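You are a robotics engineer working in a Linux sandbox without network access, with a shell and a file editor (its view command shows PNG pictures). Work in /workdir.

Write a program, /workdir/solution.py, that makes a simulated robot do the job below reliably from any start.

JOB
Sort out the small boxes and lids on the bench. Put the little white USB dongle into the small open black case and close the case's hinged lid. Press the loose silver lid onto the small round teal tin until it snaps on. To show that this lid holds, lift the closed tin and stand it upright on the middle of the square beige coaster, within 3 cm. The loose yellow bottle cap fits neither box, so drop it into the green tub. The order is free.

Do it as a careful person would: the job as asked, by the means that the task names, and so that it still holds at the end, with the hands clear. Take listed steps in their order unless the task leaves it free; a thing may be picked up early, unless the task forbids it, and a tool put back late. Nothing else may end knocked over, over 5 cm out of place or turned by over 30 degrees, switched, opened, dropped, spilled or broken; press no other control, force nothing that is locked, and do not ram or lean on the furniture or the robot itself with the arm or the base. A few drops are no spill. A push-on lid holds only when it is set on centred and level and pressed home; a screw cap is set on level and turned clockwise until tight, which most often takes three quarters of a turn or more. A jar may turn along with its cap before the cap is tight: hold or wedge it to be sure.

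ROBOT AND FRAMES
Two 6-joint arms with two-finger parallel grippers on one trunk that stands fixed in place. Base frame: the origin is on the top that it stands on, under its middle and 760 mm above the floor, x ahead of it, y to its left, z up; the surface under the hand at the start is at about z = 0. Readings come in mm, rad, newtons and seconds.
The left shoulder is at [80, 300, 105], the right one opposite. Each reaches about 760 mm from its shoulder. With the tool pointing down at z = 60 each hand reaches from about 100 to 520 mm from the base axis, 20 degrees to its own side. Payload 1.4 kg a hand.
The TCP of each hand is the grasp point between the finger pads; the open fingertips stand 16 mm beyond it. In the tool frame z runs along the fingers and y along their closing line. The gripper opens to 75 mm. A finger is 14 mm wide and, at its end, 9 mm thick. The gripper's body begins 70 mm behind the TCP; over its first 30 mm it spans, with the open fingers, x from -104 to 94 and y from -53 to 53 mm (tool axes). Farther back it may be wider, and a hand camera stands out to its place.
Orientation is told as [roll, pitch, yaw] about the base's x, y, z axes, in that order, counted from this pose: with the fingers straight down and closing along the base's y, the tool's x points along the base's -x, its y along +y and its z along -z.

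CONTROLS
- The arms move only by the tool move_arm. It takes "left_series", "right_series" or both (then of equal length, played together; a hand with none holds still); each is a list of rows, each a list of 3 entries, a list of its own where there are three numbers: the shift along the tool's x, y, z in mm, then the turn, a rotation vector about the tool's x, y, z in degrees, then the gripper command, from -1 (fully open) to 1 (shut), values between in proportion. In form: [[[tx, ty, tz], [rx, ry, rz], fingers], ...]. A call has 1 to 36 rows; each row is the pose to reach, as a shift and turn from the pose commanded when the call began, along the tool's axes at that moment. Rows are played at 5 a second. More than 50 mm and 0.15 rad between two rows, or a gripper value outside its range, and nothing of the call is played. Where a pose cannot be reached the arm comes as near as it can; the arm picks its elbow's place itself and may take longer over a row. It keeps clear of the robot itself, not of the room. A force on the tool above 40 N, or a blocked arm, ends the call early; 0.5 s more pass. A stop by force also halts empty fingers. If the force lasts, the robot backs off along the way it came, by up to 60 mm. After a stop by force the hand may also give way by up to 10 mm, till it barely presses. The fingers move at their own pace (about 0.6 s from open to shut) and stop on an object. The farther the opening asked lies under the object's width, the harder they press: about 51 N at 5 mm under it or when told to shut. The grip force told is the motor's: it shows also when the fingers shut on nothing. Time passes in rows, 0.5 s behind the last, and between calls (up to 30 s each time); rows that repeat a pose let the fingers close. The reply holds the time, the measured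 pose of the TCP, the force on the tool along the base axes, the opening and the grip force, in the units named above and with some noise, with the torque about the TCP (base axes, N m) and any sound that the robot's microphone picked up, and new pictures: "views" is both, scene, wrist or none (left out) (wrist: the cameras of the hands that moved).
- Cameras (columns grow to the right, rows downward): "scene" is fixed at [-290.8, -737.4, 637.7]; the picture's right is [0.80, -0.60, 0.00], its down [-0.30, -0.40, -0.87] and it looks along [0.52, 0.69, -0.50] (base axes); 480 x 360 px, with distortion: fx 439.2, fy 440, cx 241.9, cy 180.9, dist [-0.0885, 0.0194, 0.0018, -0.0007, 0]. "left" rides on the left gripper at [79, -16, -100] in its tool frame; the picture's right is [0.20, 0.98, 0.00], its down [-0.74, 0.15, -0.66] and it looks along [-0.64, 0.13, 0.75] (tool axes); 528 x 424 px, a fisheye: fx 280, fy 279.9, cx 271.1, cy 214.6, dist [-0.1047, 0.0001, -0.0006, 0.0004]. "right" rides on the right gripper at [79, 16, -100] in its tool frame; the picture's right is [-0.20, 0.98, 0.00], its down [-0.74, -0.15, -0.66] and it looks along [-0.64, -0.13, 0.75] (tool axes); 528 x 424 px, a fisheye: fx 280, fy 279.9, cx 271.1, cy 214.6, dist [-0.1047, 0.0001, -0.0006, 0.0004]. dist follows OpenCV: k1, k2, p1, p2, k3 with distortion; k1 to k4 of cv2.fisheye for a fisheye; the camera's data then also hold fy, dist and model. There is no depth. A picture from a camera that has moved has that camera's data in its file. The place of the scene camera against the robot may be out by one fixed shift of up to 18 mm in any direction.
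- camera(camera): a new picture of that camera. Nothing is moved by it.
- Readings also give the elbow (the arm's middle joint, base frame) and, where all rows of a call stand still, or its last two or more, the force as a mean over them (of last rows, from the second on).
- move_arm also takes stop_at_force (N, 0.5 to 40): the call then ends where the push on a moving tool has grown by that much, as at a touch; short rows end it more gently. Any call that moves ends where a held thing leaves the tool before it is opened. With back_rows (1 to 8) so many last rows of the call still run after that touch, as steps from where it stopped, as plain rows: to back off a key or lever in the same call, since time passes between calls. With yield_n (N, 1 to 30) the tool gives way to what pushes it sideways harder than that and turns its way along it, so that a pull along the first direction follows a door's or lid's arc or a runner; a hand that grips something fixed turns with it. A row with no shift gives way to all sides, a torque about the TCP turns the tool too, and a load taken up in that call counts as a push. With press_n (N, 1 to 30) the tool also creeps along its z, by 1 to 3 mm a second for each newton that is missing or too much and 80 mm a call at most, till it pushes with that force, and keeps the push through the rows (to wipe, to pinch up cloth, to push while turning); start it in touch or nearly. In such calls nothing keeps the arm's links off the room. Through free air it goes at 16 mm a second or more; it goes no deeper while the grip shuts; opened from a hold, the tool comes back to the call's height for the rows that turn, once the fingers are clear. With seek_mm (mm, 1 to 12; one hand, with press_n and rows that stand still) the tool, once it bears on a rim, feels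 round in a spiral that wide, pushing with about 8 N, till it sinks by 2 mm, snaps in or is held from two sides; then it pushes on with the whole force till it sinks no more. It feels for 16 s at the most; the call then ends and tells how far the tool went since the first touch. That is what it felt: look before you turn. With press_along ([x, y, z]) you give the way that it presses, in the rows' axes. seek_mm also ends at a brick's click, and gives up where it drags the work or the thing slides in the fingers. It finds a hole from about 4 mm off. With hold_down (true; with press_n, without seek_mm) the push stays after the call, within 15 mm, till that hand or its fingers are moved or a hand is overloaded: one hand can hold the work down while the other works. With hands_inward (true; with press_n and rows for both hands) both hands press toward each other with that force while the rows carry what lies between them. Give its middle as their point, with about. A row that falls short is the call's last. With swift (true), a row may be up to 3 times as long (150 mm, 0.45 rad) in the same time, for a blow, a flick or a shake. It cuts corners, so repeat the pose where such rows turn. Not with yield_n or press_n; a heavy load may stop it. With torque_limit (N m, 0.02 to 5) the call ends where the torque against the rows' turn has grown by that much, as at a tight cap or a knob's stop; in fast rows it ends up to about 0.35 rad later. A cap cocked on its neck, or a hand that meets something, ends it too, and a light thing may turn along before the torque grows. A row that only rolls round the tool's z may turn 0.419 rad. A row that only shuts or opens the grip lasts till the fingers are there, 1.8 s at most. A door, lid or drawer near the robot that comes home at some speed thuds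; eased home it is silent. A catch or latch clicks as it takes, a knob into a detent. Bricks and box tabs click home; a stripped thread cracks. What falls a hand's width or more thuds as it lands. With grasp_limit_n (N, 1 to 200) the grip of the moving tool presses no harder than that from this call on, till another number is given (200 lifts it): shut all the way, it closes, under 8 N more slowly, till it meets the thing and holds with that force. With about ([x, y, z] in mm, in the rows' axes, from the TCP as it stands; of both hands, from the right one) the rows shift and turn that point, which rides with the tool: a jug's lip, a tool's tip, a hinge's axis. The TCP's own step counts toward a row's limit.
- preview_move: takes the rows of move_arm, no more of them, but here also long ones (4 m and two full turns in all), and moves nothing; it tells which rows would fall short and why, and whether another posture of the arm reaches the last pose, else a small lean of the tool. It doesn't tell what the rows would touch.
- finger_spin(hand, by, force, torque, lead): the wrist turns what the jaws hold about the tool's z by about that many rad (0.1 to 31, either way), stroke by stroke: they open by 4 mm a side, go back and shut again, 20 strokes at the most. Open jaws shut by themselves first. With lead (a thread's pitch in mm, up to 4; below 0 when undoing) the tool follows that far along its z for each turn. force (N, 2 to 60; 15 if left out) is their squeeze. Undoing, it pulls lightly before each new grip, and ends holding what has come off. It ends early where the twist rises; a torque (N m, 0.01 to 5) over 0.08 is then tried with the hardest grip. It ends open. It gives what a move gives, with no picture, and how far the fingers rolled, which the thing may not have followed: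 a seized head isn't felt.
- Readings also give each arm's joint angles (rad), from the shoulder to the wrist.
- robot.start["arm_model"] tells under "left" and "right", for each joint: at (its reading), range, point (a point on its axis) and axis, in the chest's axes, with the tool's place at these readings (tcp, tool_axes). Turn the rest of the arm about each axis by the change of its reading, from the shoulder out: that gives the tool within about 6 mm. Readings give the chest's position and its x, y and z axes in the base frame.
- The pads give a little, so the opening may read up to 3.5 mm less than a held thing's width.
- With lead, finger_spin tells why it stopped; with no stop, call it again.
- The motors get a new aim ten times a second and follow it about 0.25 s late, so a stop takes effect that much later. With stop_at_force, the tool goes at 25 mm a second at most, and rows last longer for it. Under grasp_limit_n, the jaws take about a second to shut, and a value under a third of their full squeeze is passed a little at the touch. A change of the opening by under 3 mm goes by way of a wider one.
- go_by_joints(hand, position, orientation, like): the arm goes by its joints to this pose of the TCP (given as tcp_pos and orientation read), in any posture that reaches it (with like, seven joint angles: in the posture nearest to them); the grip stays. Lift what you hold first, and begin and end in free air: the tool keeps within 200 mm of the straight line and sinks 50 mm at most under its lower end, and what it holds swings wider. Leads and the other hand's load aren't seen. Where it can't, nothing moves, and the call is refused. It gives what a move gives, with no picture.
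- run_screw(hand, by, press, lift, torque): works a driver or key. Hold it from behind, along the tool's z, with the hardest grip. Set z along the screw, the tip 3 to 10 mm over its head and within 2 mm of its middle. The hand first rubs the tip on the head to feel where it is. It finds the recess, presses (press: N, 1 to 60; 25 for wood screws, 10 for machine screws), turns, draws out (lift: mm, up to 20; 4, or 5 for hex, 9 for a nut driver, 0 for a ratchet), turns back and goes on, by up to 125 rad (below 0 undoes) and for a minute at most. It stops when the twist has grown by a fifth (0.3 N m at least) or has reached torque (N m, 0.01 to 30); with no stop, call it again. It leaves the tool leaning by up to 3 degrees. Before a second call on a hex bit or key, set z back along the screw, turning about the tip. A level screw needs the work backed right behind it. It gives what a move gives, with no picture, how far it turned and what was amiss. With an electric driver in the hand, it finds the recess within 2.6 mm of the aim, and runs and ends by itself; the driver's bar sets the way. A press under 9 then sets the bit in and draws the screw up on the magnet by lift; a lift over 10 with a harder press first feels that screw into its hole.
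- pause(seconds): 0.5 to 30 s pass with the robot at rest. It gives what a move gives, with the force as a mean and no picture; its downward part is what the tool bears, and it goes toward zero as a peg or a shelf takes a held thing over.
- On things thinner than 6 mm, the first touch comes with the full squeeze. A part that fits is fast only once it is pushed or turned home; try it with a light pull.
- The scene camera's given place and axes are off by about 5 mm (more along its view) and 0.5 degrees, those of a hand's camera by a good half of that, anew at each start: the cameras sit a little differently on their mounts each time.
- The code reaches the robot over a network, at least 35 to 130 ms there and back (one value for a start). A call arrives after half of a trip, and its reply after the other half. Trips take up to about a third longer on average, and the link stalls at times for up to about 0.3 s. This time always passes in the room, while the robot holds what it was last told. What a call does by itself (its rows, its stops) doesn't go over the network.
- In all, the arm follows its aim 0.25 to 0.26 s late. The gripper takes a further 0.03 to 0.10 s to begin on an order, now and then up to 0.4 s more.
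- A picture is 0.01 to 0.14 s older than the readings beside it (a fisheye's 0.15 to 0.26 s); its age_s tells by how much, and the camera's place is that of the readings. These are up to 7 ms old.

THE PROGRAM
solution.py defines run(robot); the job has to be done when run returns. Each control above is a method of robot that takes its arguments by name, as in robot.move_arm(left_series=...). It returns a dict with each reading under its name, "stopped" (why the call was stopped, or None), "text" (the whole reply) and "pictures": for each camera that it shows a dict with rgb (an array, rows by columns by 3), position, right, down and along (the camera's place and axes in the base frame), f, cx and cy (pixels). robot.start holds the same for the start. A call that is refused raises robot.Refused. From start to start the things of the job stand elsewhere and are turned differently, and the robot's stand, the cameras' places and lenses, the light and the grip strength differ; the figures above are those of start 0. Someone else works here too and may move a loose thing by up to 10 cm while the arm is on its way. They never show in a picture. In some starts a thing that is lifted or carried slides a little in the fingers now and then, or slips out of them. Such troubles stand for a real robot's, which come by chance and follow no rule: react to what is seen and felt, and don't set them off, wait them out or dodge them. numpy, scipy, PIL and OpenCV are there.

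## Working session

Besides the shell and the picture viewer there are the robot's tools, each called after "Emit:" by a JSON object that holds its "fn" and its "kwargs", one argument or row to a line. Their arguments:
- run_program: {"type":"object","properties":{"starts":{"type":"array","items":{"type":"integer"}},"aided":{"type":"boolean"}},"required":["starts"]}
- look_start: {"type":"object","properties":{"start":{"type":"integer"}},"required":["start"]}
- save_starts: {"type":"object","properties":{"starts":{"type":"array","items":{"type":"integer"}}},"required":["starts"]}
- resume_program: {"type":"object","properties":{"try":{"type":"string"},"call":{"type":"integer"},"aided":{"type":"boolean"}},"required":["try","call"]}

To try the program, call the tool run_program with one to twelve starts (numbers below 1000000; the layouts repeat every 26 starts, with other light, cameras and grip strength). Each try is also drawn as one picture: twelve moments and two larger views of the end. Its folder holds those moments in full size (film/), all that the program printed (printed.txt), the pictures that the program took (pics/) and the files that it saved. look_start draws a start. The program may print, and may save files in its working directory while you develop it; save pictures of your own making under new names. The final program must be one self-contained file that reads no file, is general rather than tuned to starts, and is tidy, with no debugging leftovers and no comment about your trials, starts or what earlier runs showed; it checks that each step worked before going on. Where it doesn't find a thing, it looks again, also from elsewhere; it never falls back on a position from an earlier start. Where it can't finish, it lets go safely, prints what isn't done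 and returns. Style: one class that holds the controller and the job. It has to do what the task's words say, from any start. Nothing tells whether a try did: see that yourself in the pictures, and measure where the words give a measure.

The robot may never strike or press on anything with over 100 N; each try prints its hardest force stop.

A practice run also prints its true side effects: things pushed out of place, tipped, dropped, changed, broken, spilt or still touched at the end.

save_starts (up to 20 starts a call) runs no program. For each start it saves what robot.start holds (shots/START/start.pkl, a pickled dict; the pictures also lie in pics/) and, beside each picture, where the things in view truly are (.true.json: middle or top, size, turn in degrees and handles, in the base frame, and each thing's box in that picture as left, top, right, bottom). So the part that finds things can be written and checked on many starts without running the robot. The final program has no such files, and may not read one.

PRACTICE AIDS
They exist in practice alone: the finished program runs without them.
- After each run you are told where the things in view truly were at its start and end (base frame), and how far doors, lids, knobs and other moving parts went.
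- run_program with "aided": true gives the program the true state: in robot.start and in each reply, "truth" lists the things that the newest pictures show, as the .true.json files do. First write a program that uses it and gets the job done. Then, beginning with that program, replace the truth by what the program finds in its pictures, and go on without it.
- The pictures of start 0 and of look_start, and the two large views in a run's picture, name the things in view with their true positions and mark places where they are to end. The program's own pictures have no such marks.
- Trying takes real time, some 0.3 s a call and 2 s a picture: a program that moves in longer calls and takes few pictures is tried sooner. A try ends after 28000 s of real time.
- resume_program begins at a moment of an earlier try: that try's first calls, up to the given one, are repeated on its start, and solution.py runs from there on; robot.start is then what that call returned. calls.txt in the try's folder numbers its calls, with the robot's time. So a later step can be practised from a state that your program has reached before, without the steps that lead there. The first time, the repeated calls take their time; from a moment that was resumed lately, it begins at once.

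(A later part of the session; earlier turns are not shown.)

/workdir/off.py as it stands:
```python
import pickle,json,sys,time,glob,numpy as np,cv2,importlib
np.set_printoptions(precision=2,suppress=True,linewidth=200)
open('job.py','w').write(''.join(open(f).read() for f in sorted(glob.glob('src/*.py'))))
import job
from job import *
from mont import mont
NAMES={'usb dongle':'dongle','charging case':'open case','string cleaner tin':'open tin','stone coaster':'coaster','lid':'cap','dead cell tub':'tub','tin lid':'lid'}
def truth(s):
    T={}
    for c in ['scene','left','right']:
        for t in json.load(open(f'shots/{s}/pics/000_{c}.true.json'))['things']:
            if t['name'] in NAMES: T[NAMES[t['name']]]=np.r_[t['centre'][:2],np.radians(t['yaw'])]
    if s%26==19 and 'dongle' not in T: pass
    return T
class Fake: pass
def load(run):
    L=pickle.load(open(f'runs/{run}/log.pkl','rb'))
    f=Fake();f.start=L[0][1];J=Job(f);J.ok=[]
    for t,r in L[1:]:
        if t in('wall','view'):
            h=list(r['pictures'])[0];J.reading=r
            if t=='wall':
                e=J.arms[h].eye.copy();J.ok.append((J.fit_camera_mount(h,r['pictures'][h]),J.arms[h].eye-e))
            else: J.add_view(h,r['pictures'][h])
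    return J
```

```bash
cd /workdir && cat src/e_plan.py src/f_move.py
```

```text
    # ------------------------------------------------------------------ planning

    @staticmethod
    def other(hand):
        return HANDS[hand == HANDS[0]]

    def posture(self, hand, radius, heading, height, yaw, pitch, roll):
        """Joints for a pose told about the arm's own foot, in degrees that count toward the middle."""
        heading, yaw, roll = np.radians([heading, yaw, roll]) * MIRROR[hand]
        facing = turn(UP * heading)
        place = self.arms[hand].point[0] * (1, 1, 0) + facing @ (radius, 0, height)
        q, _ = self.solve(hand, place, facing @ turn([roll, 0, 0]) @ turn([0, np.radians(pitch), 0]) @ bearing(yaw, 0))
        return np.clip(q, *(self.arms[hand].limits + (0.04, -0.04)).T)

    def hand_points(self, hand, opening):
        """Points on the fingers, the gripper's body and its camera, in the tool frame."""
        fingers = [self.finger_points(opening, side) for side in (-1, 1)]
        between = [(points + np.roll(points, 2 * len(FINGER), 0)) / 2 for points in fingers]
        body = self.grid((-104, 100, -54, 55), -70.0, 18).reshape(-1, 3)
        camera = self.arms[hand].eye + self.grid((-18, 19, -20, 21), 25.0, 18).reshape(-1, 3)
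        wrist = at_height(outline(90, 90, 45, (-55, 0), 8), -190)
        return np.concatenate(fingers + between + [body, camera, wrist])

    @staticmethod
    def hold(name, foot, tilt, width):
        """A thing in the fingers: the middle of its foot in the tool frame, and the tilt that keeps it level."""
        *plan_view, height = SHAPES[name].size
        rim = outline(*plan_view, count=12)
        points = np.concatenate([at_height(rim, z) for z in (0, height / 2, height)])
        return Record(name=name, width=width, foot=foot, tilt=tilt, points=foot + points @ bearing(0, tilt))

    def clearance(self, points, ignore=None, within=None):
        """The least distance from each set of points to what stands on the bench; within a box, to its walls."""
        blocks = [(np.array([x, y, 0]), 0.0, size, False) for x, y, size in FIXTURES]
        for name, thing in self.things.items():
            if name != ignore:
                blocks.append((thing.place, thing.yaw, SHAPES[name].size, name == within))
            if name != ignore and name == "open case":
                blocks += [(thing.place + turn(UP * thing.yaw) @ (0, y, 0), thing.yaw, size, False) for y, size in OPEN_LID]
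        least = np.inf
        for place, yaw, size, hollow in blocks:
            aside = outside(points, place, yaw, size)
            aside = -aside - WALL if hollow else aside
            above = points[..., 2] - place[2] - size[3]
            distance = np.hypot(np.maximum(aside, 0), np.maximum(above, 0)) + np.minimum(np.maximum(aside, above), 0)
            least = np.minimum(least, distance.min(-1))
        return least

    def choose(self, hands, path, opening, anchor=PINCH, yaws=YAWS, tilts=TILTS, leans=0.0, **exempt):
        """The best hand and bearing of the tool for taking its anchor point along a path.

        The merit is about 3 for an easy plan, below -5 where the hand would touch something and
        below -50 where it does not reach.
        """
        yaw, tilt = (values.ravel() for values in np.meshgrid(yaws, tilts))
        axes = bearing(yaw, tilt + np.broadcast_to(leans, len(path))[:, None])
        places = np.asarray(path)[:, None] - axes @ anchor
        options = []
        for hand in hands:
            q, margin = self.solve(hand, places, axes)
            points = places[..., None, :] + self.hand_points(hand, opening) @ np.swapaxes(axes, -1, -2)
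            room, margin = self.clearance(points, **exempt).min(0), margin.min(0)
            detour = np.abs(q[0] - self.read_joints(hand)).max(-1)
            merit = (np.minimum(room, 8) / 4 + np.minimum(room, 25) / 40 + 3 * np.minimum(margin, 0.15)
                     - 1.5 * np.abs(tilt) - 0.1 * np.abs(q[-1, :, 5]) - 0.1 * np.abs(q[-1, :, 0])
                     + 0.3 * (detour < 0.2) - 10 * (room < -3) - 100 * (margin < 0.04))
            k = merit.argmax()
            options.append(Record(hand=hand, axes=bearing(yaw[k], tilt[k]), tilt=tilt[k], anchor=anchor, path=path,
                                  opening=opening, q=q[0, k], merit=merit[k], room=room[k]))
        return max(options, key=lambda option: option.merit)

    def yaws_facing(self, name):
        """Yaws that keep the camera, and the flat of the fingers, off the hinge side of the case."""
        return self.thing(name).yaw + YAWS[:13] if name == "open case" else YAWS

    def grasp_plan(self, name, onward):
        """The grasp from which the hand also gets on best with the thing."""
        thing, look = self.thing(name), SHAPES[name]
        options = []
        for skew, width, shift, drawback in DONGLE_GRIPS if name == "dongle" else [(0, look.size[1], 0, 0)]:
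            yaws = thing.yaw + np.radians([skew, skew + 180]) if look.period else YAWS
            spot = thing.place + turn(UP * thing.yaw) @ (shift, 0, 0)
            for hand, tilt in product(HANDS, TILTS):
                grip = look.grip + 7 * abs(np.sin(tilt))
                path = [spot + z * UP for z in (max(60, look.size[3] + 30), look.size[3] + 16, grip)]
                plan = self.choose([hand], path, width + LEEWAY, yaws=yaws, tilts=[tilt], ignore=name)
                plan.held = self.hold(name, PINCH - grip * bearing(0, tilt)[2], tilt, width)
                plan.merit -= drawback
                options.append(plan)
        options = sorted(options, key=lambda plan: -plan.merit)[:14]
        return max(options, key=lambda plan: plan.merit + max(onward(plan.hand, plan.held).merit, -8))

    def vantage_plan(self, name, hands=HANDS):
        """A pose from which the camera looks steeply down on a thing, past the fingers and their load."""
        spot = self.thing(name).place + (TALLEST + 12) * UP
        return self.choose(hands, [spot], 50, np.array([50, 0, TIP]), self.yaws_facing(name))

    def filling_plan(self, box, hand, held):
        """The way into a box, as deep as its walls allow and a little off its hinge side."""
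        thing, rim = self.thing(box), SHAPES[box].size[3]
        spot = thing.place + turn(UP * thing.yaw) @ (0, -3, 0)
        for depth in (22, 16, 10, 4, -4):
            plan = self.choose([hand], [spot + z * UP for z in (rim + 28, rim + 10, rim - depth)], held.width + 8,
                               held.foot, tilts=[held.tilt], ignore=held.name, within=box)
            if plan.room > 4:
                break
        plan.merit += depth / 25
        return plan

    def closing_plan(self):
        """The way down behind the open lid of the case and over its hinge."""
        case = self.thing("open case")
        angles = np.radians(np.arange(100, 15, -10))
        arc = HINGE + np.c_[0 * angles, 16 * np.sin(angles) - 42 * np.cos(angles), 42 * np.sin(angles) + 16 * np.cos(angles)]
        path = case.place + np.r_[[(0, 70, 110), (0, 70, 72)], arc, [(0, -12, 56)]] @ turn(UP * case.yaw).T
        return self.choose(HANDS, path, 0, yaws=self.yaws_facing("open case"), ignore="open case")

    def capping_plan(self, hand, held):
        path = [self.thing("open tin").place + z * UP for z in (100, 80, 90, LID_SEAT)]
        return self.choose([hand], path, held.width + LEEWAY, held.foot, tilts=[held.tilt], leans=[HOOK, HOOK, 0, 0], ignore="open tin")

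    def standing_plan(self, spot, hand, held):
        path = [spot + z * UP for z in (30, 10, 0)]
        return self.choose([hand], path, held.width + LEEWAY, held.foot, tilts=[held.tilt], ignore=held.name)

    def free_spot(self):
        """A bare place near the middle of the bench, where both hands reach."""
        spots = self.grid((150, 400, -300, 300), 0.0, 15).reshape(-1, 3)
        return spots[np.argmax(10 * np.minimum(self.clearance(spots[:, None]), 65) - norm(spots - (260, 0, 0)))]

    # ------------------------------------------------------------------ moving

    def play(self, hand, places, axes, rest=2, **options):
        """Send poses, as the robot reads them, in as many calls as they need; tell what stopped them."""
        arm = self.arms[hand]
        grip = float(np.clip(1 - 2 * arm.opening / OPEN, -1, 1))
        poses = list(zip(places, axes)) + [(places[-1], axes[-1])] * rest
        for first in range(0, len(poses), 36):
            start, start_axes = arm.aim
            batch = poses[first:first + 36]
            rows = [[((place - start) @ start_axes).tolist(),
                     np.degrees(turn_between(start_axes, frame) @ start_axes).tolist(), grip] for place, frame in batch]
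            self.reading = self.robot.move_arm(**{hand + "_series": rows}, **options)
            stopped = self.reading["stopped"] or next((key for key in self.reading if "out of reach" in key), "")
            arm.aim = self.read_pose(hand) if stopped else batch[-1]
            if "row's line" in stopped:
                row = min(int(re.search(r"row (\d+)", stopped)[1]), len(batch)) - 1
                line = np.linspace(batch[row - 1][0] if row else start, batch[row][0], 20)
                arm.aim = line[norm(line - arm.aim[0]).argmin()], batch[row][1]
            if arm.held and ("left the tool" in stopped or self.read_gap(hand) < 0.4 * arm.held.width):
                name, arm.held = arm.held.name, None
                raise RuntimeError(f"the {name} slipped out of the fingers")
            if stopped:
                return stopped
        return ""

    @staticmethod
    def require_free(stopped):
        if stopped:
            raise RuntimeError(f"a move was cut short: {stopped}")

    def stay(self, hand, rows, **options):
        place, axes = self.arms[hand].aim
        return self.play(hand, [place], [axes], rows - 1, **options)

    def photograph(self, hand):
        self.stay(hand, 2, views="wrist")
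        return self.reading["pictures"][hand]

    def set_fingers(self, hand, opening):
        arm = self.arms[hand]
        if opening != arm.opening:
            arm.opening, arm.held = opening, None
            self.stay(hand, 6)

    def aimed_joints(self, hand):
        """The joints that belong to the pose last commanded."""
        arm = self.arms[hand]
        q = self.read_joints(hand)
        place, axes = self.tool_pose(hand, q)
        read, read_axes = self.read_pose(hand)
        return self.solve(hand, place + arm.aim[0] - read, axes @ read_axes.T @ arm.aim[1], q)[0]

    def trim(self, hand):
        """After a free move, allow from now on for a share of what the tool rests off its aim."""
        arm = self.arms[hand]
        (place, axes), (read, read_axes) = arm.aim, self.read_pose(hand)
        arm.aim = (place + read) / 2, turn(turn_between(axes, read_axes) / 3) @ axes

    def aim_at(self, hand, q, rest):
        place, axes, _, _ = self.chain(hand, q)
        return self.play(hand, [place], [axes], rest)

    def run_through(self, hand, corners, step, **options):
        """Move through postures, straight in the joints, easing in and out."""
        corners = np.array([self.aimed_joints(hand), *corners])
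        fine = np.concatenate([np.linspace(a, b, 12)[:-1] for a, b in zip(corners, corners[1:])] + [corners[-1:]])
        places, axes, _, _ = self.chain(hand, fine)
        effort = np.maximum(norm(np.diff(places, axis=0)) / step,
                            norm(turn_between(axes[:-1], axes[1:])) / min(0.12, step / 80))
        run = np.r_[0, np.cumsum(effort + 1e-9)]
        paces = np.ones(int(np.ceil(run[-1])) + 1)
        paces[[0, -1]] = 0.5
        spots = np.cumsum(paces) / paces.sum() * run[-1]
        places, axes, _, _ = self.chain(hand, np.stack([np.interp(spots, run, joint) for joint in fine.T], 1))
        return self.play(hand, places, axes, **options)

    def raised(self, hand, q):
        """The posture lifted to each cruising height, leaning outward where the wrist needs it."""
        place, axes = self.tool_pose(hand, q)
        leans = turn(-np.arange(0, 0.9, 0.1)[:, None] * self.chain(hand, q)[3][1])
        lifts = np.maximum(CRUISE - place[2], 0)
        options, margin = self.solve(hand, place + lifts[:, None, None] * UP, leans @ axes, q)
        return options[np.arange(len(lifts)), (margin > 0.02).argmax(1)]

    def travel(self, hand, goal):
        """Go to a posture over everything in the way; what the hand holds stays as low as it may."""
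        arm = self.arms[hand]
        points = self.hand_points(hand, self.read_gap(hand))
        if arm.held:
            points = np.r_[points, arm.held.points]
        routes = np.linspace(self.raised(hand, self.read_joints(hand)), self.raised(hand, goal), 20)
        places, axes = self.tool_pose(hand, routes)
        swept = places[..., None, :] + points @ np.swapaxes(axes, -1, -2)
        room = self.clearance(swept).min(0)
        if not arm.held and norm(places[0, 0, :2] - places[-1, 0, :2]) > 60:
            room = np.minimum(room, swept[..., 2].min((0, 2)) - TALLEST)
        best = np.argmax(np.minimum(room, 18) - CRUISE / 50)
        self.require_free(self.run_through(hand, [routes[0, best], routes[-1, best], goal], 25 if arm.held else 40))
        self.trim(hand)

    def park(self, hand):
        goal = self.posture(hand, *PARK)
        if np.abs(goal - self.read_joints(hand)).max() > 0.15:
            self.travel(hand, goal)

    def anchor_place(self, plan):
        place, axes = self.tool_pose(plan.hand, self.read_joints(plan.hand))
        return place + axes @ plan.anchor

    def slide(self, plan, path, step=12, lean=0.0, **options):
        """Take the plan's anchor point along straight lines, leaning the tool about it; tell what stopped it."""
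        q = self.read_joints(plan.hand)
        present = turn_between(plan.axes, self.tool_pose(plan.hand, q)[1]) @ plan.axes[:, 1]
        corners = np.c_[[self.anchor_place(plan), *path], [present] + [lean] * len(path)]
        fine = np.concatenate([np.linspace(a, b, 4)[1:] for a, b in zip(corners, corners[1:])])
        axes = plan.axes @ turn(fine[:, 3:] * (0, 1, 0))
        q, margin = self.solve(plan.hand, fine[:, :3] - axes @ plan.anchor, axes, q)
        if margin.min() < 0:
            raise RuntimeError(f"the {plan.hand} hand does not reach that far")
        return self.run_through(plan.hand, q, step, **options)

    def move(self, plan, path, step=12, lean=0.0):
        self.require_free(self.slide(plan, path, step, lean))
        self.trim(plan.hand)

    def settle(self, plan, target, lean=0.0):
        """Go to the target and work off what the joints' friction leaves of the way."""
        for _ in range(4):
            self.move(plan, [target], 8, lean)
            if norm(self.anchor_place(plan) - target) < 1.2:
                break

    def touch_down(self, plan, target, step=2.5):
        """Lower gently toward the target until something bears the hand; tell the height reached."""
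        self.slide(plan, [target], step, stop_at_force=6)
        return self.anchor_place(plan)[2]

    def press_till_snap(self, plan):
        """Push straight down, harder and harder, with an aim that allows for the give of each joint."""
        hand = plan.hand
        rest = self.aimed_joints(hand)
        tcp, axes, points, directions = self.chain(hand, self.read_joints(hand))
        torques = np.cross(directions, tcp + axes @ plan.anchor - points) @ -UP / 1000
        for force in range(8, 40, 5):
            stopped = self.aim_at(hand, rest + (SOFTNESS + self.arms[hand].flaws[6:12]) * torques * force, 2)
            if stopped or "snap" in str(self.reading.get("heard")):
                break
        self.aim_at(hand, rest, 2)
```

```bash
cd /workdir && cat src/g_job.py; cat devtail.py; cat x8.py
```

```text
    # ------------------------------------------------------------------ handling things

    def approach(self, name, planner):
        """Hover as planned and look; plan anew for as long as things turn out to lie elsewhere."""
        plan = planner()
        for _ in range(5):
            if plan.merit < -5:
                raise RuntimeError(f"no hand gets at the {name}")
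            self.park(self.other(plan.hand))
            self.travel(plan.hand, plan.q)
            if not self.arms[plan.hand].held:
                self.set_fingers(plan.hand, plan.opening)
            view = self.look(plan.hand)
            if self.arms[plan.hand].held and self.arms[plan.hand].held.name in ("lid", "closed tin"):
                self.measure_lid(plan.hand, view)
            for other in [key for key in self.things if key != name and self.in_sight(key, view) > 0.9]:
                self.follow(other, view)
            place = self.things[name].place
            if not self.follow(name, view):
                raise RuntimeError(f"the {name} is not where it was")
            old, plan = plan, planner()
            if (plan.merit > -5 and plan.hand == old.hand and np.abs(plan.q - old.q).max() < 0.2
                    and norm(self.things[name].place - place) < 10):
                return plan
        raise RuntimeError(f"the {name} does not stay put")

    def pick_up(self, name, onward):
        """Grasp a thing with the hand that can take it on from there, lift it and return that hand."""
        plan = self.approach(name, lambda: self.grasp_plan(name, onward))
        hand, width = plan.hand, plan.held.width
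        self.set_fingers(hand, plan.opening)
        self.move(plan, plan.path[1:2])
        self.settle(plan, plan.path[2])
        self.set_fingers(hand, 0)
        if not width - 7 < self.read_gap(hand) < width + 4:
            self.set_fingers(hand, max(plan.opening, self.read_gap(hand) + 6))
            raise RuntimeError(f"the fingers missed the {name}")
        place, axes = self.tool_pose(hand, self.read_joints(hand))
        foot = (np.r_[plan.path[2][:2], self.things.pop(name).place[2]] - place) @ axes * (1, 0, 1)
        self.arms[hand].held = self.hold(name, foot, plan.tilt, width)
        self.move(plan, [plan.path[2] + 28 * UP], 8)
        return hand

    def stand_down(self, plan):
        """Lower what the hand holds until it stands, let go and rise clear of it."""
        self.move(plan, plan.path[1:2])
        self.touch_down(plan, plan.path[2] - 2 * UP)
        self.set_fingers(plan.hand, plan.opening)
        self.move(plan, [plan.path[2] + 40 * UP])

    def recover(self):
        """Set down whatever a hand still holds, on a bare place, and take the hands out of the way."""
        for hand, arm in self.arms.items():
            try:
                if arm.held:
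                    plan = self.standing_plan(self.free_spot(), hand, arm.held)
                    self.travel(hand, plan.q)
                    self.stand_down(plan)
                self.park(hand)
                self.set_fingers(hand, OPEN)
            except self.setbacks as trouble:
                print(f"Setback: {trouble}")

    def lies_in(self, name, box):
        self.approach(box, lambda: self.vantage_plan(box))
        return self.shows_inside(box, name, self.views[-1])

    def put_away(self, name, box):
        """Put a small thing into an open box, unless it lies there already."""
        if self.lies_in(name, box):
            return
        hand = self.pick_up(name, lambda hand, held: self.filling_plan(box, hand, held))
        arm = self.arms[hand]
        plan = self.approach(box, lambda: self.filling_plan(box, hand, arm.held))
        self.settle(plan, plan.path[1])
        self.move(plan, plan.path[2:], 6)
        self.set_fingers(hand, plan.opening)
        self.move(plan, plan.path[:1])
        if not self.lies_in(name, box):
            raise RuntimeError(f"the {name} did not land in the {box}")

    def close_case(self):
        plan = self.approach("open case", self.closing_plan)
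        self.move(plan, plan.path[:2])
        self.move(plan, plan.path[2:], 5)
        height = self.touch_down(plan, plan.path[-1] - 14 * UP, 0.45)
        self.move(plan, [plan.path[-1] + 40 * UP])
        view = self.look(plan.hand)
        still_open, shut = (self.search(name, [view], self.things["open case"].place, 25) for name in RIVALS[0])
        if height > 53 or still_open.score > max(shut.score, SHAPES["open case"].least):
            raise RuntimeError("the lid of the case did not shut")
        del self.things["open case"]
        self.things["shut case"] = shut

    def seat_lid(self, hand, overshoot):
        """Hook the slanted lid over the rim, draw it home and level it; return the plan if it went on."""
        arm = self.arms[hand]
        self.approach("open tin", lambda: self.vantage_plan("open tin", [hand]))
        plan = self.capping_plan(hand, arm.held)
        if plan.merit < -5:
            raise RuntimeError("no hand gets at the tin")
        self.travel(hand, plan.q)
        view = self.look(hand)
        self.measure_lid(hand, view)
        middle = self.things["open tin"].place
        if self.shows_tin(view, middle) < 0.4:
            return None
        plan = self.capping_plan(hand, arm.held)
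        low_side = plan.axes[:, 0] * (1, 1, 0) / np.cos(plan.tilt)
        self.move(plan, [middle + 11 * low_side + z * UP for z in (96, 81.5)], 5, HOOK)
        self.move(plan, [middle - overshoot * low_side + 81.5 * UP], 2, HOOK)
        self.move(plan, [middle - (overshoot + 0.5) * low_side + 75.3 * UP], 2)
        self.move(plan, [middle + 74.5 * UP], 2)
        if self.touch_down(plan, middle + (LID_SEAT - 1) * UP) < 74:
            return plan
        self.move(plan, [middle + 100 * UP], 5)
        return None

    def cap_tin(self):
        hand = self.pick_up("lid", self.capping_plan)
        plan = next(filter(None, (self.seat_lid(hand, overshoot) for overshoot in (3, 5, 4))), None)
        if not plan:
            raise RuntimeError("the lid does not go onto the tin")
        self.press_till_snap(plan)
        self.set_fingers(hand, plan.opening)
        self.things["closed tin"] = self.things.pop("open tin")
        self.move(plan, [plan.path[0]])

    def stand_tin(self):
        """Lift the tin by its lid, which shows that the lid holds, and stand it on the coaster."""
        def onto_coaster(hand, held):
            return self.standing_plan(self.thing("coaster").place + SHAPES["coaster"].size[3] * UP, hand, held)

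        tin = self.thing("closed tin")
        hand = self.pick_up("closed tin", onto_coaster)
        arm = self.arms[hand]
        view = self.look(hand)
        self.measure_lid(hand, view)
        place, axes = self.tool_pose(hand, view.q + view.play)
        if self.shows_tin(view, place + axes @ arm.held.foot, axes @ bearing(0, arm.held.tilt)[2]) < 0.4:
            self.things["open tin"] = tin
            arm.held = self.hold("lid", PINCH * (1, 0, 0) + (TIP + 1) * UP, arm.held.tilt, arm.held.width)
            raise RuntimeError("the lid came off the tin")
        self.lid_proven = True
        plan = self.approach("coaster", lambda: onto_coaster(hand, arm.held))
        self.stand_down(plan)
        self.things["closed tin"] = Record(place=plan.path[2], yaw=0.0, score=0.0)

    # ------------------------------------------------------------------ the job

    def see_to_cap(self):
        self.put_away("cap", "tub")

    def see_to_case(self):
        if not (self.dongle_stowed and "shut case" in self.things):
            self.put_away("dongle", "open case")
            self.dongle_stowed = True
            self.close_case()

    def see_to_tin(self):
        def off_middle():
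            return norm((self.thing("closed tin").place - self.thing("coaster").place)[:2])

        if "closed tin" not in self.things:
            self.cap_tin()
        if not self.lid_proven or off_middle() > 20:
            self.stand_tin()
        self.approach("closed tin", lambda: self.vantage_plan("closed tin"))
        if off_middle() > 20:
            raise RuntimeError("the tin is not on the middle of the coaster")

    def run(self):
        chores = [("the yellow cap is not in the tub", self.see_to_cap),
                  ("the dongle is not shut in the case", self.see_to_case),
                  ("the tin does not stand closed on the coaster", self.see_to_tin)]
        for attempt in range(ROUNDS):
            try:
                self.take_stock((0, 7, -7)[attempt % 3])
                while chores:
                    chores[0][1]()
                    del chores[0]
            except self.setbacks as trouble:
                print(f"Setback: {trouble}")
                chores = chores[1:] + chores[:1]
            self.recover()
            if not chores:
                break
        for shortfall, _ in chores:
            print(f"Not done: {shortfall}.")


def run(robot):
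    Job(robot).run()


# ---- development harness
import pickle, time, traceback, copy
np.set_printoptions(precision=1, suppress=True, linewidth=200)
_out = open('debug.txt', 'w')
def dbg(*a):
    print(*a, file=_out); _out.flush()
_print = print
def print(*a, **k):
    if 'file' in k: return _print(*a, **k)
    _print(*a); dbg('PRINT', *a)
class Spy:
    def __init__(s, r): s.r = r; s.start = r.start; s.Refused = r.Refused; s.n = 0; s.job = None; s.log = []
    def __getattr__(s, name):
        def call(**k):
            res = getattr(s.r, name)(**k); s.n += 1
            if name == 'move_arm':
                h = 'left' if 'left_series' in k else 'right'; rows = k[h + '_series']
                q = np.array(res[h + '_joint angles'])[JOINTS]; p, R = s.job.tool_pose(h, q)
                extra = {a: b for a, b in res.items() if not a.startswith(('left_', 'right_', 'chest')) and a not in ('t', 'text', 'pictures', 'truth', 'stopped') and 'joints allow' not in a}
                who = '<'.join(f.name for f in traceback.extract_stack()[-3:-9:-1] if f.name not in ('wrap', 'run_through', 'stay', 'slide', 'aim_at', 'photograph'))
                dbg('%3d t%.0f %s %s n%d' % (s.n, res['t'], h[0], '<'.join(who.split('<')[:2]), len(rows)), {a: b for a, b in k.items() if 'series' not in a} or '', 'tcp', p, 'z', np.degrees(R[:2, 2]), 'F', np.array(res[h + '_wrist_force']), 'gap', res[h + '_finger_gap'], (res['stopped'] or '')[:75], extra or '')
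            s.log.append((name, k, {a: b for a, b in res.items() if a != 'pictures'}))
            return res
        return call
def _trace(name, show):
    f = getattr(Job, name)
    def wrap(self, *a, **k):
        t = time.time(); r = f(self, *a, **k); dbg('      *', name, show(self, a, k, r), '%.1fs' % (time.time() - t)); return r
    setattr(Job, name, wrap)
_trace('search', lambda s, a, k, r: '%s %dv %s -> %s yaw %.0f score %.2f' % (a[0], len(a[1]), a[3:], r.place, np.degrees(r.yaw), r.score))
_trace('approach', lambda s, a, k, r: '%s: %s yaw %.0f tilt %.0f merit %.2f room %.1f end %s' % (a[0], r.hand, np.degrees(np.arctan2(-r.axes[0, 1], r.axes[1, 1])), np.degrees(r.tilt), r.merit, r.room, r.path[-1]))
_trace('measure_lid', lambda s, a, k, r: '%.2f foot %s tilt %.1f' % (r, s.arms[a[0]].held.foot, np.degrees(s.arms[a[0]].held.tilt)))
_trace('pick_up', lambda s, a, k, r: '%s foot %s tilt %.1f gap %.1f' % (a[0], s.arms[r].held.foot, np.degrees(s.arms[r].held.tilt), s.read_gap(r)))
_trace('shows_tin', lambda s, a, k, r: '%.2f' % r)
_trace('shows_inside', lambda s, a, k, r: '%s %s' % (a[1], r))
_trace('touch_down', lambda s, a, k, r: '%.1f' % r)
_trace('look', lambda s, a, k, r: 'view %d matches %d play %s' % (len(s.views) - 1, sum(len(m) for p, m in s.matches.items() if len(s.views) - 1 in p), np.degrees(r.play).round(2).tolist()))
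_trace('calibrate', lambda s, a, k, r: '%s %s' % (r, [np.degrees(s.arms[h].flaws[:6]) for h in HANDS]))
_trace('fit_camera_mount', lambda s, a, k, r: '%s %s' % (r, s.arms[a[0]].eye))
_add = Job.add_view; _all = []
def add_view(self, hand, picture):
    v = _add(self, hand, picture); v.call = self.robot.n; v.held = copy.deepcopy(self.arms[hand].held); v.gap = self.read_gap(hand); v.things = dict(self.things); _all.append(v); return v
Job.add_view = add_view
RESUME = None
EXPERIMENT = Job.run
def run(robot):
    spy = Spy(robot)
    if RESUME:
        d, _ = pickle.load(open('/workdir/runs/%s/state.pkl' % RESUME[0], 'rb')); job = spy.job = Job.__new__(Job); job.__dict__.update(d)
        job.robot = spy; job.setbacks = (RuntimeError, robot.Refused); job.reading = robot.start; spy.n = RESUME[1]
        later = [v for v in job.views if v.call > RESUME[1]]
        job.views = [v for v in job.views if v.call <= RESUME[1]]; job.matches = {k: m for k, m in job.matches.items() if max(k) < len(job.views)}
        if later: job.things = later[0].things
        for v in job.views:
            v.tones = v.tones.astype(np.float32); v.clear = v.clear.astype(np.float32); v.bare = v.bare.astype(np.float32)
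        job.matches = {}
        for v in job.views: job.map_grain(v)
        job.link_views(range(len(job.views)), 3); job.adjust((1, .8, .8))
        for h in HANDS:
            a = job.arms[h]; a.aim = job.read_pose(h); a.held = None; a.opening = round(job.read_gap(h))
    else:
        job = spy.job = Job(spy)
    try:
        EXPERIMENT(job)
    except Exception:
        print(traceback.format_exc()[-1500:])
    finally:
        job.views = [v for v in job.views if not any(v is w for w in _all)] + _all; job.setbacks = None
        for v in job.views:
            v.grain = None; v.tones = v.tones.astype(np.float16); v.clear = v.clear.astype(np.uint8); v.bare = v.bare.astype(np.uint8)
        pickle.dump(({k: v for k, v in job.__dict__.items() if k != 'robot'}, spy.log), open('state.pkl', 'wb'))
RESUME=('016_start60',129)
def EXPERIMENT(J):
    h='right';arm=J.arms[h];arm.opening=0;S=J.shots=[]
    arm.held=J.hold('lid',np.array([2,0,16.8]),0.0,48)
    def ready(k):
        J.approach('open tin',lambda:J.vantage_plan('open tin',[h]))
        arm.held=J.hold('lid',np.array([1.8,0,17.3]),0.0,48)
        m=J.things['open tin'].place
        p=J.choose([h],[m+z*UP for z in(100,80,90,70)],68,arm.held.foot,yaws=np.radians([74]),tilts=[0],leans=[HOOK,HOOK,0,0],ignore='open tin');J.travel(h,p.q)
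        return p,m
    def shot(t,p,m):
        J.stay(h,1);pic=J.photograph(h);S.append((t,pic,J.tool_pose(h,J.read_joints(h)),(J.anchor_place(p)-m)@p.axes*(1,1,-1),J.reading[h+'_mean force'],m,p.axes))
    R=np.radians
    for k,(a,b) in enumerate([(0,0),(2,-2),(0,3),(2,2),(0,-3)]):
        p,m=ready(k)
        x=p.axes[:,0]*(1,1,0);y=p.axes[:,1];o=m+a*x+b*y
        J.move(p,[o+13*x+z*UP for z in(96,84)],5,R(-18))
        J.settle(p,o+12*x+79.5*UP,R(-18));shot('start %d %d'%(a,b),p,m)
        for d,z,l in[(2,79.5,18),(-1,79.5,18),(-4,79.5,18),(-5,76.5,15),(-6,75.5,8),(-7,74.5,0)]:
            J.slide(p,[o+d*x+z*UP],2,R(-l));shot('%d %.1f %d'%(d,z,l),p,m)
        e=J.anchor_place(p)
        if k==0 and e[2]<76:
            for u,v in[(0,4),(0,0),(0,-4),(0,0),(4,0),(8,0),(4,0),(0,0)]:
                J.slide(p,[e+u*x+v*y],2);shot('in %d %d'%(u,v),p,m)
        J.move(p,[e+5.5*UP+3*y,e+5.5*UP-3*y,e+5.5*UP+3*y,e+5.5*UP-3*y,e+6*UP,e+18*UP],6)
```

```bash
cd /workdir && ls runs | tail -15; ls runs/026*; ls -lt x*.py | head; cat x5.py; cat brief.py; cat t12.py; cat x3.py; cat sv.py; df -h . | tail -1; du -sh runs
```

```text
016_start59
016_start60
016_start61
016_start62
016_start63
017_start56
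018_start60
019_start60
020_start60
021_start60
022_start60
023_start60
024_start60
025_start60
026_start60
calls.txt
debug.txt
film
film.png
pics
printed.txt
solution.py
state.pkl
-rw-r--r-- 1 agent agent 1455 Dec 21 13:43 x8.py
-rw-r--r-- 1 agent agent 1641 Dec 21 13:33 x5.py
-rw-r--r-- 1 agent agent 1041 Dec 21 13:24 x7.py
-rw-r--r-- 1 agent agent 1215 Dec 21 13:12 x6.py
-rw-r--r-- 1 agent agent 1268 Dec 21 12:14 x4.py
-rw-r--r-- 1 agent agent  389 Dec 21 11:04 x3.py
-rw-r--r-- 1 agent agent 1633 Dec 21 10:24 x2.py
-rw-r--r-- 1 agent agent 1723 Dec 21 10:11 x1.py
RESUME=('016_start60',129)
def EXPERIMENT(J):
    h='right';arm=J.arms[h];arm.opening=0
    arm.held=J.hold('lid',np.array([2,0,16.8]),0.0,48)
    def rel(p,m): return (J.anchor_place(p)-m)@p.axes*(1,1,-1)
    def ready(k):
        J.approach('open tin',lambda:J.vantage_plan('open tin',[h]))
        arm.held=J.hold('lid',np.array([1.8,0,17.3]),0.0,48)
        m=J.things['open tin'].place
        p=J.choose([h],[m+z*UP for z in(100,80,90,70)],68,arm.held.foot,yaws=np.radians([60+7*k,-60-7*k][k%2]+np.array([0,30,-30,60])),tilts=[0],leans=[HOOK,HOOK,0,0],ignore='open tin');J.travel(h,p.q)
        return p,m
    def at(p,m): return '%s F%.0f%s'%(rel(p,m),J.reading[h+'_wrist_force'][2],'!' if J.reading['stopped'] else '')
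    def sweep(p,pts,step,**k):
        q=J.read_joints(h);pts=np.array(pts);axes=p.axes@turn(pts[:,3:]*(0,1,0))
        q,_=J.solve(h,pts[:,:3]-axes@p.anchor,axes,q);return J.run_through(h,q,step,**k)
    R=np.radians;p,m=ready(2)
    for k,(a,b) in enumerate([(2,-2),(0,3),(0,-3),(2,2),(0,0),(0,2),(0,-2),(2,3),(2,-3),(1,1)]):
        x=p.axes[:,0]*(1,1,0);y=p.axes[:,1];o=m+a*x+b*y;L=[]
        J.move(p,[o+13*x+z*UP for z in(96,84)],5,R(-18))
        J.settle(p,o+12*x+79.5*UP,R(-18));L.append(at(p,m))
        sweep(p,[[*(o+d*x+z*UP),R(-l)] for d,z,l in[(-5,79,18),(-8,76,13),(-12,74,0)]],3,stop_at_force=10);L.append(at(p,m))
        e=J.anchor_place(p);dbg('RES',a,b,L)
        J.move(p,[e+5.5*UP+3*y,e+5.5*UP-3*y,e+5.5*UP+3*y,e+5.5*UP-3*y,e+6*UP,e+18*UP],6)
        ax=p.axes;old=m;p,m=ready(k)
        print(a,b,'|',' '.join(L),'moved',((m-old)@ax)[:2],'yaw %.0f'%np.degrees(np.arctan2(-ax[0,1],ax[1,1])))
"""python brief.py RUN : one-screen summary per try"""
import sys,glob,re
for d in sorted(glob.glob('runs/%s*'%sys.argv[1])):
    L=open(d+'/debug.txt').read().split('\n');o=[];F=0;sv=[]
    for l in L:
        m=re.search(r'search (.+) 14v.*score (\S+)',l)
        if m: sv.append(m[1].replace(' ','')[:6]+m[2][1:]);continue
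        if sv and '*' not in l: o.append('['+' '.join(sv)+']');sv=[]
        m=re.search(r'F \[(.*?)\]',l)
        if m:
            f=sum(float(x)**2 for x in m[1].split())**.5
            if f>9 and 'press_till' not in l and 'touch_down' not in l: o.append('F%.0f@%s:%s'%(f,l.split()[0],l.split()[3]))
            elif 'press_till' in l: F=max(F,f)
        if 'heard' in l: o.append(re.search(r"'heard': '?([^'}]*)",l)[1]+'@%s:%s'%(l.split()[0],l.split()[3].split('<')[0])+('/%.0fN'%F if 'press_till' in l else ''))
        if 'PRINT' in l: o.append('\n   !!'+l[5:150]+'\n  ')
        m=re.search(r'\* approach (.*): (\w)\w+ yaw \S+ tilt (\S+) merit \S+ room (\S+)',l)
        if m: a='%s:%s%s'%(m[1].split()[-1],m[2],'' if m[3] in('0','-0') else m[3]);sc=re.search(r'score (\S+)',last)[1][1:];o.append(a+sc)
        if '* search' in l: last=l
        m=re.search(r'\* measure_lid (\S+) foot \[(.*)\] tilt (\S+)',l)
        if m: x=m[2].split();o.append('(%s %s,%s,%s)'%(m[1][1:],x[0],x[2],m[3]))
        m=re.search(r'\* (shows_tin|touch_down) (\S+)',l)
        if m: o.append(m[1][0].upper()+m[2])
        m=re.search(r'\* shows_inside \w+ (\S+)',l)
        if m: o.append(m[1][:1])
        m=re.search(r'look view \d+ matches (\d+) play (.*) ',l)
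        if m and (int(m[1])<40 or max(map(abs,eval(m[2])))>.3): o.append('WEAK%s'%m[1])
        if 'calibrate False' in l or 'mount False' in l: o.append(l.strip()[:30])
    print(d[5:],' '.join(o))
from sv import *
import copy
for run in sys.argv[1:]:
  J=state(run);o=[]
  for i,v in enumerate(J.views):
    if v.held and v.held.name in('lid','closed tin'):
        n=v.held.name;arm=J.arms[v.hand];arm.held=J.hold(n,PINCH+(0,0,SHAPES[n].grip),0,48);sc=J.measure_lid(v.hand,v);h=arm.held
        o.append('%d %.2f(%.1f,%.1f,%.1f)'%(i,sc,h.foot[0],h.foot[2],np.degrees(h.tilt)))
  print(run,*o)
RESUME=('014_start53',78)
def EXPERIMENT(J):
    plan = J.approach("open case", J.closing_plan)
    J.move(plan, plan.path[:2])
    J.move(plan, plan.path[2:], 5)
    for z in range(0,14):
        J.move(plan,[plan.path[-1]-z*UP],1);dbg('z',J.anchor_place(plan)[2],J.reading.get('heard'))
        if z in (0,6): J.stay(plan.hand,2,views='both')
    J.move(plan, [plan.path[-1] + 40 * UP])
"""python sv.py RUN i j k ... : show views of a run"""
from off import *
def state(run):
    d,log=pickle.load(open(glob.glob(f'runs/{run}*/state.pkl')[0],'rb'));J=Job.__new__(Job);J.__dict__.update(d)
    for v in J.views: v.tones=v.tones.astype(np.float32);v.clear=v.clear.astype(np.float32);v.bare=v.bare.astype(np.float32)
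    J.log=log
    return J
def img(v,gam=.7): return (255*(v.lens['rgb']/255.)**gam).astype(np.uint8)
if __name__=='__main__':
    J=state(sys.argv[1]);ims=[]
    crop=sys.argv[2]=='c'
    for i in sys.argv[2+crop:]:
        im=img(J.views[int(i)]).copy()
        if crop: im=cv2.resize(im[20:300,130:410],None,fx=1.7,fy=1.7,interpolation=cv2.INTER_CUBIC)
        cv2.putText(im,i+' #%d'%J.views[int(i)].call,(5,20),0,.6,(255,255,0));ims.append(im)
    mont(ims,4 if len(ims)>6 else 3,'v/a.png',1 if crop or len(ims)<=6 else .85)
/dev/vda        252G  6.6G   75G   9% /
5.1G	runs
```

```bash
cd /workdir && tail -32 runs/026_start60/solution.py; cat runs/026_start60/printed.txt; grep -v '^ *\*' runs/026_start60/debug.txt | sed -n 1,60p | cut -c1-200
```

```text
    except Exception:
        print(traceback.format_exc()[-1500:])
    finally:
        job.views = [v for v in job.views if not any(v is w for w in _all)] + _all; job.setbacks = None
        for v in job.views:
            v.grain = None; v.tones = v.tones.astype(np.float16); v.clear = v.clear.astype(np.uint8); v.bare = v.bare.astype(np.uint8)
        pickle.dump(({k: v for k, v in job.__dict__.items() if k != 'robot'}, spy.log), open('state.pkl', 'wb'))
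RESUME=('016_start60',129)
def EXPERIMENT(J):
    h='right';arm=J.arms[h];arm.opening=0;S=J.shots=[]
    arm.held=J.hold('lid',np.array([2,0,16.8]),0.0,48)
    def ready(k):
        J.approach('open tin',lambda:J.vantage_plan('open tin',[h]))
        arm.held=J.hold('lid',np.array([1.8,0,17.3]),0.0,48)
        m=J.things['open tin'].place
        p=J.choose([h],[m+z*UP for z in(100,80,90,70)],68,arm.held.foot,yaws=np.radians([74]),tilts=[0],leans=[HOOK,HOOK,0,0],ignore='open tin');J.travel(h,p.q)
        return p,m
    def shot(t,p,m):
        J.stay(h,1);pic=J.photograph(h);S.append((t,pic,J.tool_pose(h,J.read_joints(h)),(J.anchor_place(p)-m)@p.axes*(1,1,-1),J.reading[h+'_mean force'],m,p.axes))
    R=np.radians
    for k,(a,b) in enumerate([(0,0),(2,-2),(0,3),(2,2),(0,-3)]):
        p,m=ready(k)
        x=p.axes[:,0]*(1,1,0);y=p.axes[:,1];o=m+a*x+b*y
        J.move(p,[o+13*x+z*UP for z in(96,84)],5,R(-18))
        J.settle(p,o+12*x+79.5*UP,R(-18));shot('start %d %d'%(a,b),p,m)
        for d,z,l in[(2,79.5,18),(-1,79.5,18),(-4,79.5,18),(-5,76.5,15),(-6,75.5,8),(-7,74.5,0)]:
            J.slide(p,[o+d*x+z*UP],2,R(-l));shot('%d %.1f %d'%(d,z,l),p,m)
        e=J.anchor_place(p)
        if k==0 and e[2]<76:
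            for u,v in[(0,4),(0,0),(0,-4),(0,0),(4,0),(8,0),(4,0),(0,0)]:
                J.slide(p,[e+u*x+v*y],2);shot('in %d %d'%(u,v),p,m)
        J.move(p,[e+5.5*UP+3*y,e+5.5*UP-3*y,e+5.5*UP+3*y,e+5.5*UP-3*y,e+6*UP,e+18*UP],6)
130 t401 r travel<approach n4  tcp [187.6  25.6 122.3] z [ 0.2 -0.1] F [0.8 2.8 1.2] gap 47.1  
131 t402 r look<approach n2 {'views': 'wrist'} tcp [187.6  25.6 122.3] z [ 0.2 -0.1] F [0.6 1.8 1.1] gap 47.1  
132 t408 r travel<ready n13  tcp [137.7  10.6 116.5] z [ 4.1 13.9] F [0.7 2.8 0.9] gap 47.1  
133 t411 r move<EXPERIMENT n9  tcp [133.3  -2.2 102.4] z [ 4.9 16.6] F [0.8 1.5 0.6] gap 47.1  
134 t412 r move<settle n4  tcp [133.6  -1.4  98.5] z [ 4.9 16.8] F [-0.4 -0.7  1.3] gap 47.1  
135 t414 r move<settle n4  tcp [133.9  -1.   96.6] z [ 5. 17.] F [0.2 1.1 1.3] gap 47.1  
136 t414 r shot<EXPERIMENT n1  tcp [133.9  -1.   96.6] z [ 5. 17.] F [0.1 2.2 0.9] gap 47.1  
137 t415 r shot<EXPERIMENT n2 {'views': 'wrist'} tcp [133.9  -1.   96.6] z [ 5. 17.] F [1.1 2.3 0.8] gap 47.1  
138 t418 r EXPERIMENT<run n8  tcp [136.3   7.9  95.6] z [ 5.  16.9] F [-0.8 -2.5 -1.5] gap 47.1  
139 t418 r shot<EXPERIMENT n1  tcp [136.4   8.2  95.9] z [ 5. 17.] F [-0.3 -2.6 -0.9] gap 47.1  
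140 t419 r shot<EXPERIMENT n2 {'views': 'wrist'} tcp [136.4   8.2  95.9] z [ 5. 17.] F [-1.5 -2.7 -0.8] gap 47.1  
141 t421 r EXPERIMENT<run n5  tcp [137.8  10.8  95.7] z [ 5. 17.] F [-0.9 -3.  -0.5] gap 47.1  
142 t422 r shot<EXPERIMENT n1  tcp [137.8  10.8  95.7] z [ 5. 17.] F [ 0.3 -1.9 -1.8] gap 47.1  
143 t423 r shot<EXPERIMENT n2 {'views': 'wrist'} tcp [137.8  10.8  95.7] z [ 5. 17.] F [-0.1 -2.2 -0.6] gap 47.1  
144 t424 r EXPERIMENT<run n5  tcp [138.   14.   95.4] z [ 5. 17.] F [-0.5 -2.7 -1. ] gap 47.1  
145 t425 r shot<EXPERIMENT n1  tcp [138.   14.   95.4] z [ 5. 17.] F [-0.4 -2.6 -1.7] gap 47.1  
146 t426 r shot<EXPERIMENT n2 {'views': 'wrist'} tcp [138.   14.   95.4] z [ 5. 17.] F [-0.9 -2.5 -0.5] gap 47.1  
147 t428 r EXPERIMENT<run n6  tcp [139.6  16.6  93.9] z [ 4.2 14.8] F [-1.3 -1.8 -1.7] gap 47.1  
148 t429 r shot<EXPERIMENT n1  tcp [139.6  16.6  93.9] z [ 4.2 14.8] F [-1.2 -2.7 -1.5] gap 47.1  
149 t430 r shot<EXPERIMENT n2 {'views': 'wrist'} tcp [139.6  16.6  93.9] z [ 4.2 14.8] F [-0.9 -3.  -0.6] gap 47.1  
150 t432 r EXPERIMENT<run n8  tcp [140.8  19.7  92.4] z [2.3 8.1] F [-0.9 -2.8 -0.9] gap 47.1  
151 t433 r shot<EXPERIMENT n1  tcp [140.9  20.2  92.9] z [2.3 8.2] F [-0.9 -3.1 -1.5] gap 47.1  
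152 t434 r shot<EXPERIMENT n2 {'views': 'wrist'} tcp [140.9  20.2  92.9] z [2.3 8.2] F [ 0.3 -3.3 -0.6] gap 47.1  
153 t436 r EXPERIMENT<run n9  tcp [141.5  22.7  92.2] z [0.1 0.3] F [-0.6 -3.7 -1.9] gap 47.1  
154 t437 r shot<EXPERIMENT n1  tcp [141.5  22.7  92.2] z [0.1 0.3] F [-1.4 -3.2 -2. ] gap 47.1  
155 t438 r shot<EXPERIMENT n2 {'views': 'wrist'} tcp [141.5  22.7  92.2] z [0.1 0.3] F [-0.7 -3.  -1.1] gap 47.1  
156 t440 r EXPERIMENT<run n5  tcp [139.4  24.3  92. ] z [0.  0.3] F [ 0.1 -0.5 -0.1] gap 47.1  
157 t441 r shot<EXPERIMENT n1  tcp [139.4  24.3  92. ] z [0.  0.3] F [ 0.5 -0.3  0.1] gap 47.1  
158 t442 r shot<EXPERIMENT n2 {'views': 'wrist'} tcp [139.4  24.3  92. ] z [0.  0.3] F [ 0.8 -0.2 -1.1] gap 47.1  
159 t443 r EXPERIMENT<run n5  tcp [141.7  23.7  92. ] z [0.1 0.3] F [-0.5  1.4 -0.2] gap 47.1  
160 t444 r shot<EXPERIMENT n1  tcp [141.7  23.7  92. ] z [0.1 0.3] F [0.2 1.5 0.8] gap 47.1  
161 t445 r shot<EXPERIMENT n2 {'views': 'wrist'} tcp [141.7  23.7  92. ] z [0.1 0.3] F [-0.5  0.5  1.1] gap 47.1  
162 t447 r EXPERIMENT<run n5  tcp [145.3  22.8  92.6] z [0.1 0.3] F [-1.6  0.3  0.4] gap 47.1  
163 t448 r shot<EXPERIMENT n1  tcp [145.3  22.8  92.6] z [0.1 0.3] F [-1.2 -0.6  0.3] gap 47.1  
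164 t449 r shot<EXPERIMENT n2 {'views': 'wrist'} tcp [145.3  22.8  92.6] z [0.1 0.3] F [-0.1  0.4 -0.1] gap 47.1  
165 t450 r EXPERIMENT<run n6  tcp [143.6  23.5  92.8] z [0.1 0.4] F [0.5 0.6 0.2] gap 47.1  
166 t451 r shot<EXPERIMENT n1  tcp [143.6  23.5  92.8] z [0.1 0.4] F [-0.6  0.7  0.3] gap 47.1  
167 t452 r shot<EXPERIMENT n2 {'views': 'wrist'} tcp [143.6  23.5  92.8] z [0.1 0.4] F [-0.1 -0.7  0.1] gap 47.1  
168 t454 r EXPERIMENT<run n6  tcp [141.9  19.6  91.4] z [-0.  0.] F [1.4 4.5 0.1] gap 47.1  
169 t455 r shot<EXPERIMENT n1  tcp [141.9  19.6  91.4] z [-0.  0.] F [ 0.6  3.4 -0.3] gap 47.1  
170 t456 r shot<EXPERIMENT n2 {'views': 'wrist'} tcp [141.9  19.6  91.4] z [-0.  0.] F [0.7 3.3 0.6] gap 47.1  
171 t458 r EXPERIMENT<run n6  tcp [140.9  16.2  92.1] z [0.1 0.3] F [0.9 3.9 0.1] gap 47.1  
172 t458 r shot<EXPERIMENT n1  tcp [140.8  15.7  91.7] z [0.  0.2] F [1.1 3.8 0.9] gap 47.1  
173 t460 r shot<EXPERIMENT n2 {'views': 'wrist'} tcp [140.8  15.7  91.7] z [0.  0.2] F [ 1.6  3.1 -0.1] gap 47.1  
174 t461 r EXPERIMENT<run n6  tcp [141.3  20.1  92.1] z [0.1 0.6] F [-0.7 -3.8 -0.9] gap 47.1  
175 t462 r shot<EXPERIMENT n1  tcp [141.3  20.1  92.1] z [0.1 0.6] F [-0.4 -2.7 -1.8] gap 47.1  
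176 t463 r shot<EXPERIMENT n2 {'views': 'wrist'} tcp [141.4  20.4  92.3] z [0.1 0.6] F [-0.8 -2.9 -1. ] gap 47.1  
177 t465 r EXPERIMENT<run n5  tcp [142.3  23.5  92.4] z [0.1 0.6] F [-1.3 -3.2 -1.2] gap 47.1  
178 t466 r shot<EXPERIMENT n1  tcp [142.3  23.5  92.4] z [0.1 0.6] F [-0.6 -3.3 -1.7] gap 47.1  
179 t467 r shot<EXPERIMENT n2 {'views': 'wrist'} tcp [142.3  23.5  92.4] z [0.1 0.6] F [-0.5 -4.  -1.6] gap 47.1  
180 t469 r move<EXPERIMENT n10  tcp [142.1  24.  109.7] z [0.1 0.6] F [ 0.3 -2.5 -1.1] gap 47.1  
181 t471 r travel<approach n6  tcp [150.7  58.3 130.7] z [ 3.  11.2] F [0.3 3.4 0.6] gap 47.1  
182 t472 r look<approach n2 {'views': 'wrist'} tcp [150.7  58.3 130.7] z [ 3.  11.2] F [1.8 3.5 2.1] gap 47.1  
183 t477 r travel<ready n6  tcp [141.   14.4 117.3] z [ 4.  14.1] F [-0.4  2.7  0.6] gap 47.1  
184 t479 r move<EXPERIMENT n9  tcp [137.7  -0.4 100.7] z [ 4.7 16.8] F [-0.1  0.6  1.3] gap 47.1  
185 t481 r move<settle n4  tcp [138.4   1.8  97.1] z [ 4.8 17.2] F [0.5 1.1 1.3] gap 47.1  
186 t482 r move<settle n4  tcp [138.4   1.8  97.1] z [ 4.8 17.2] F [ 1.2 -0.2  1. ] gap 47.1  
187 t484 r move<settle n4  tcp [138.8   1.8  97.1] z [ 4.9 17.1] F [-1.   1.2  0.8] gap 47.1  
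188 t484 r shot<EXPERIMENT n1  tcp [138.8   1.8  97.1] z [ 4.9 17.1] F [0.5 0.6 0.5] gap 47.1  
189 t485 r shot<EXPERIMENT n2 {'views': 'wrist'} tcp [138.8   1.8  97.1] z [ 4.9 17.1] F [0.5 0.8 0.7] gap 47.1  
```

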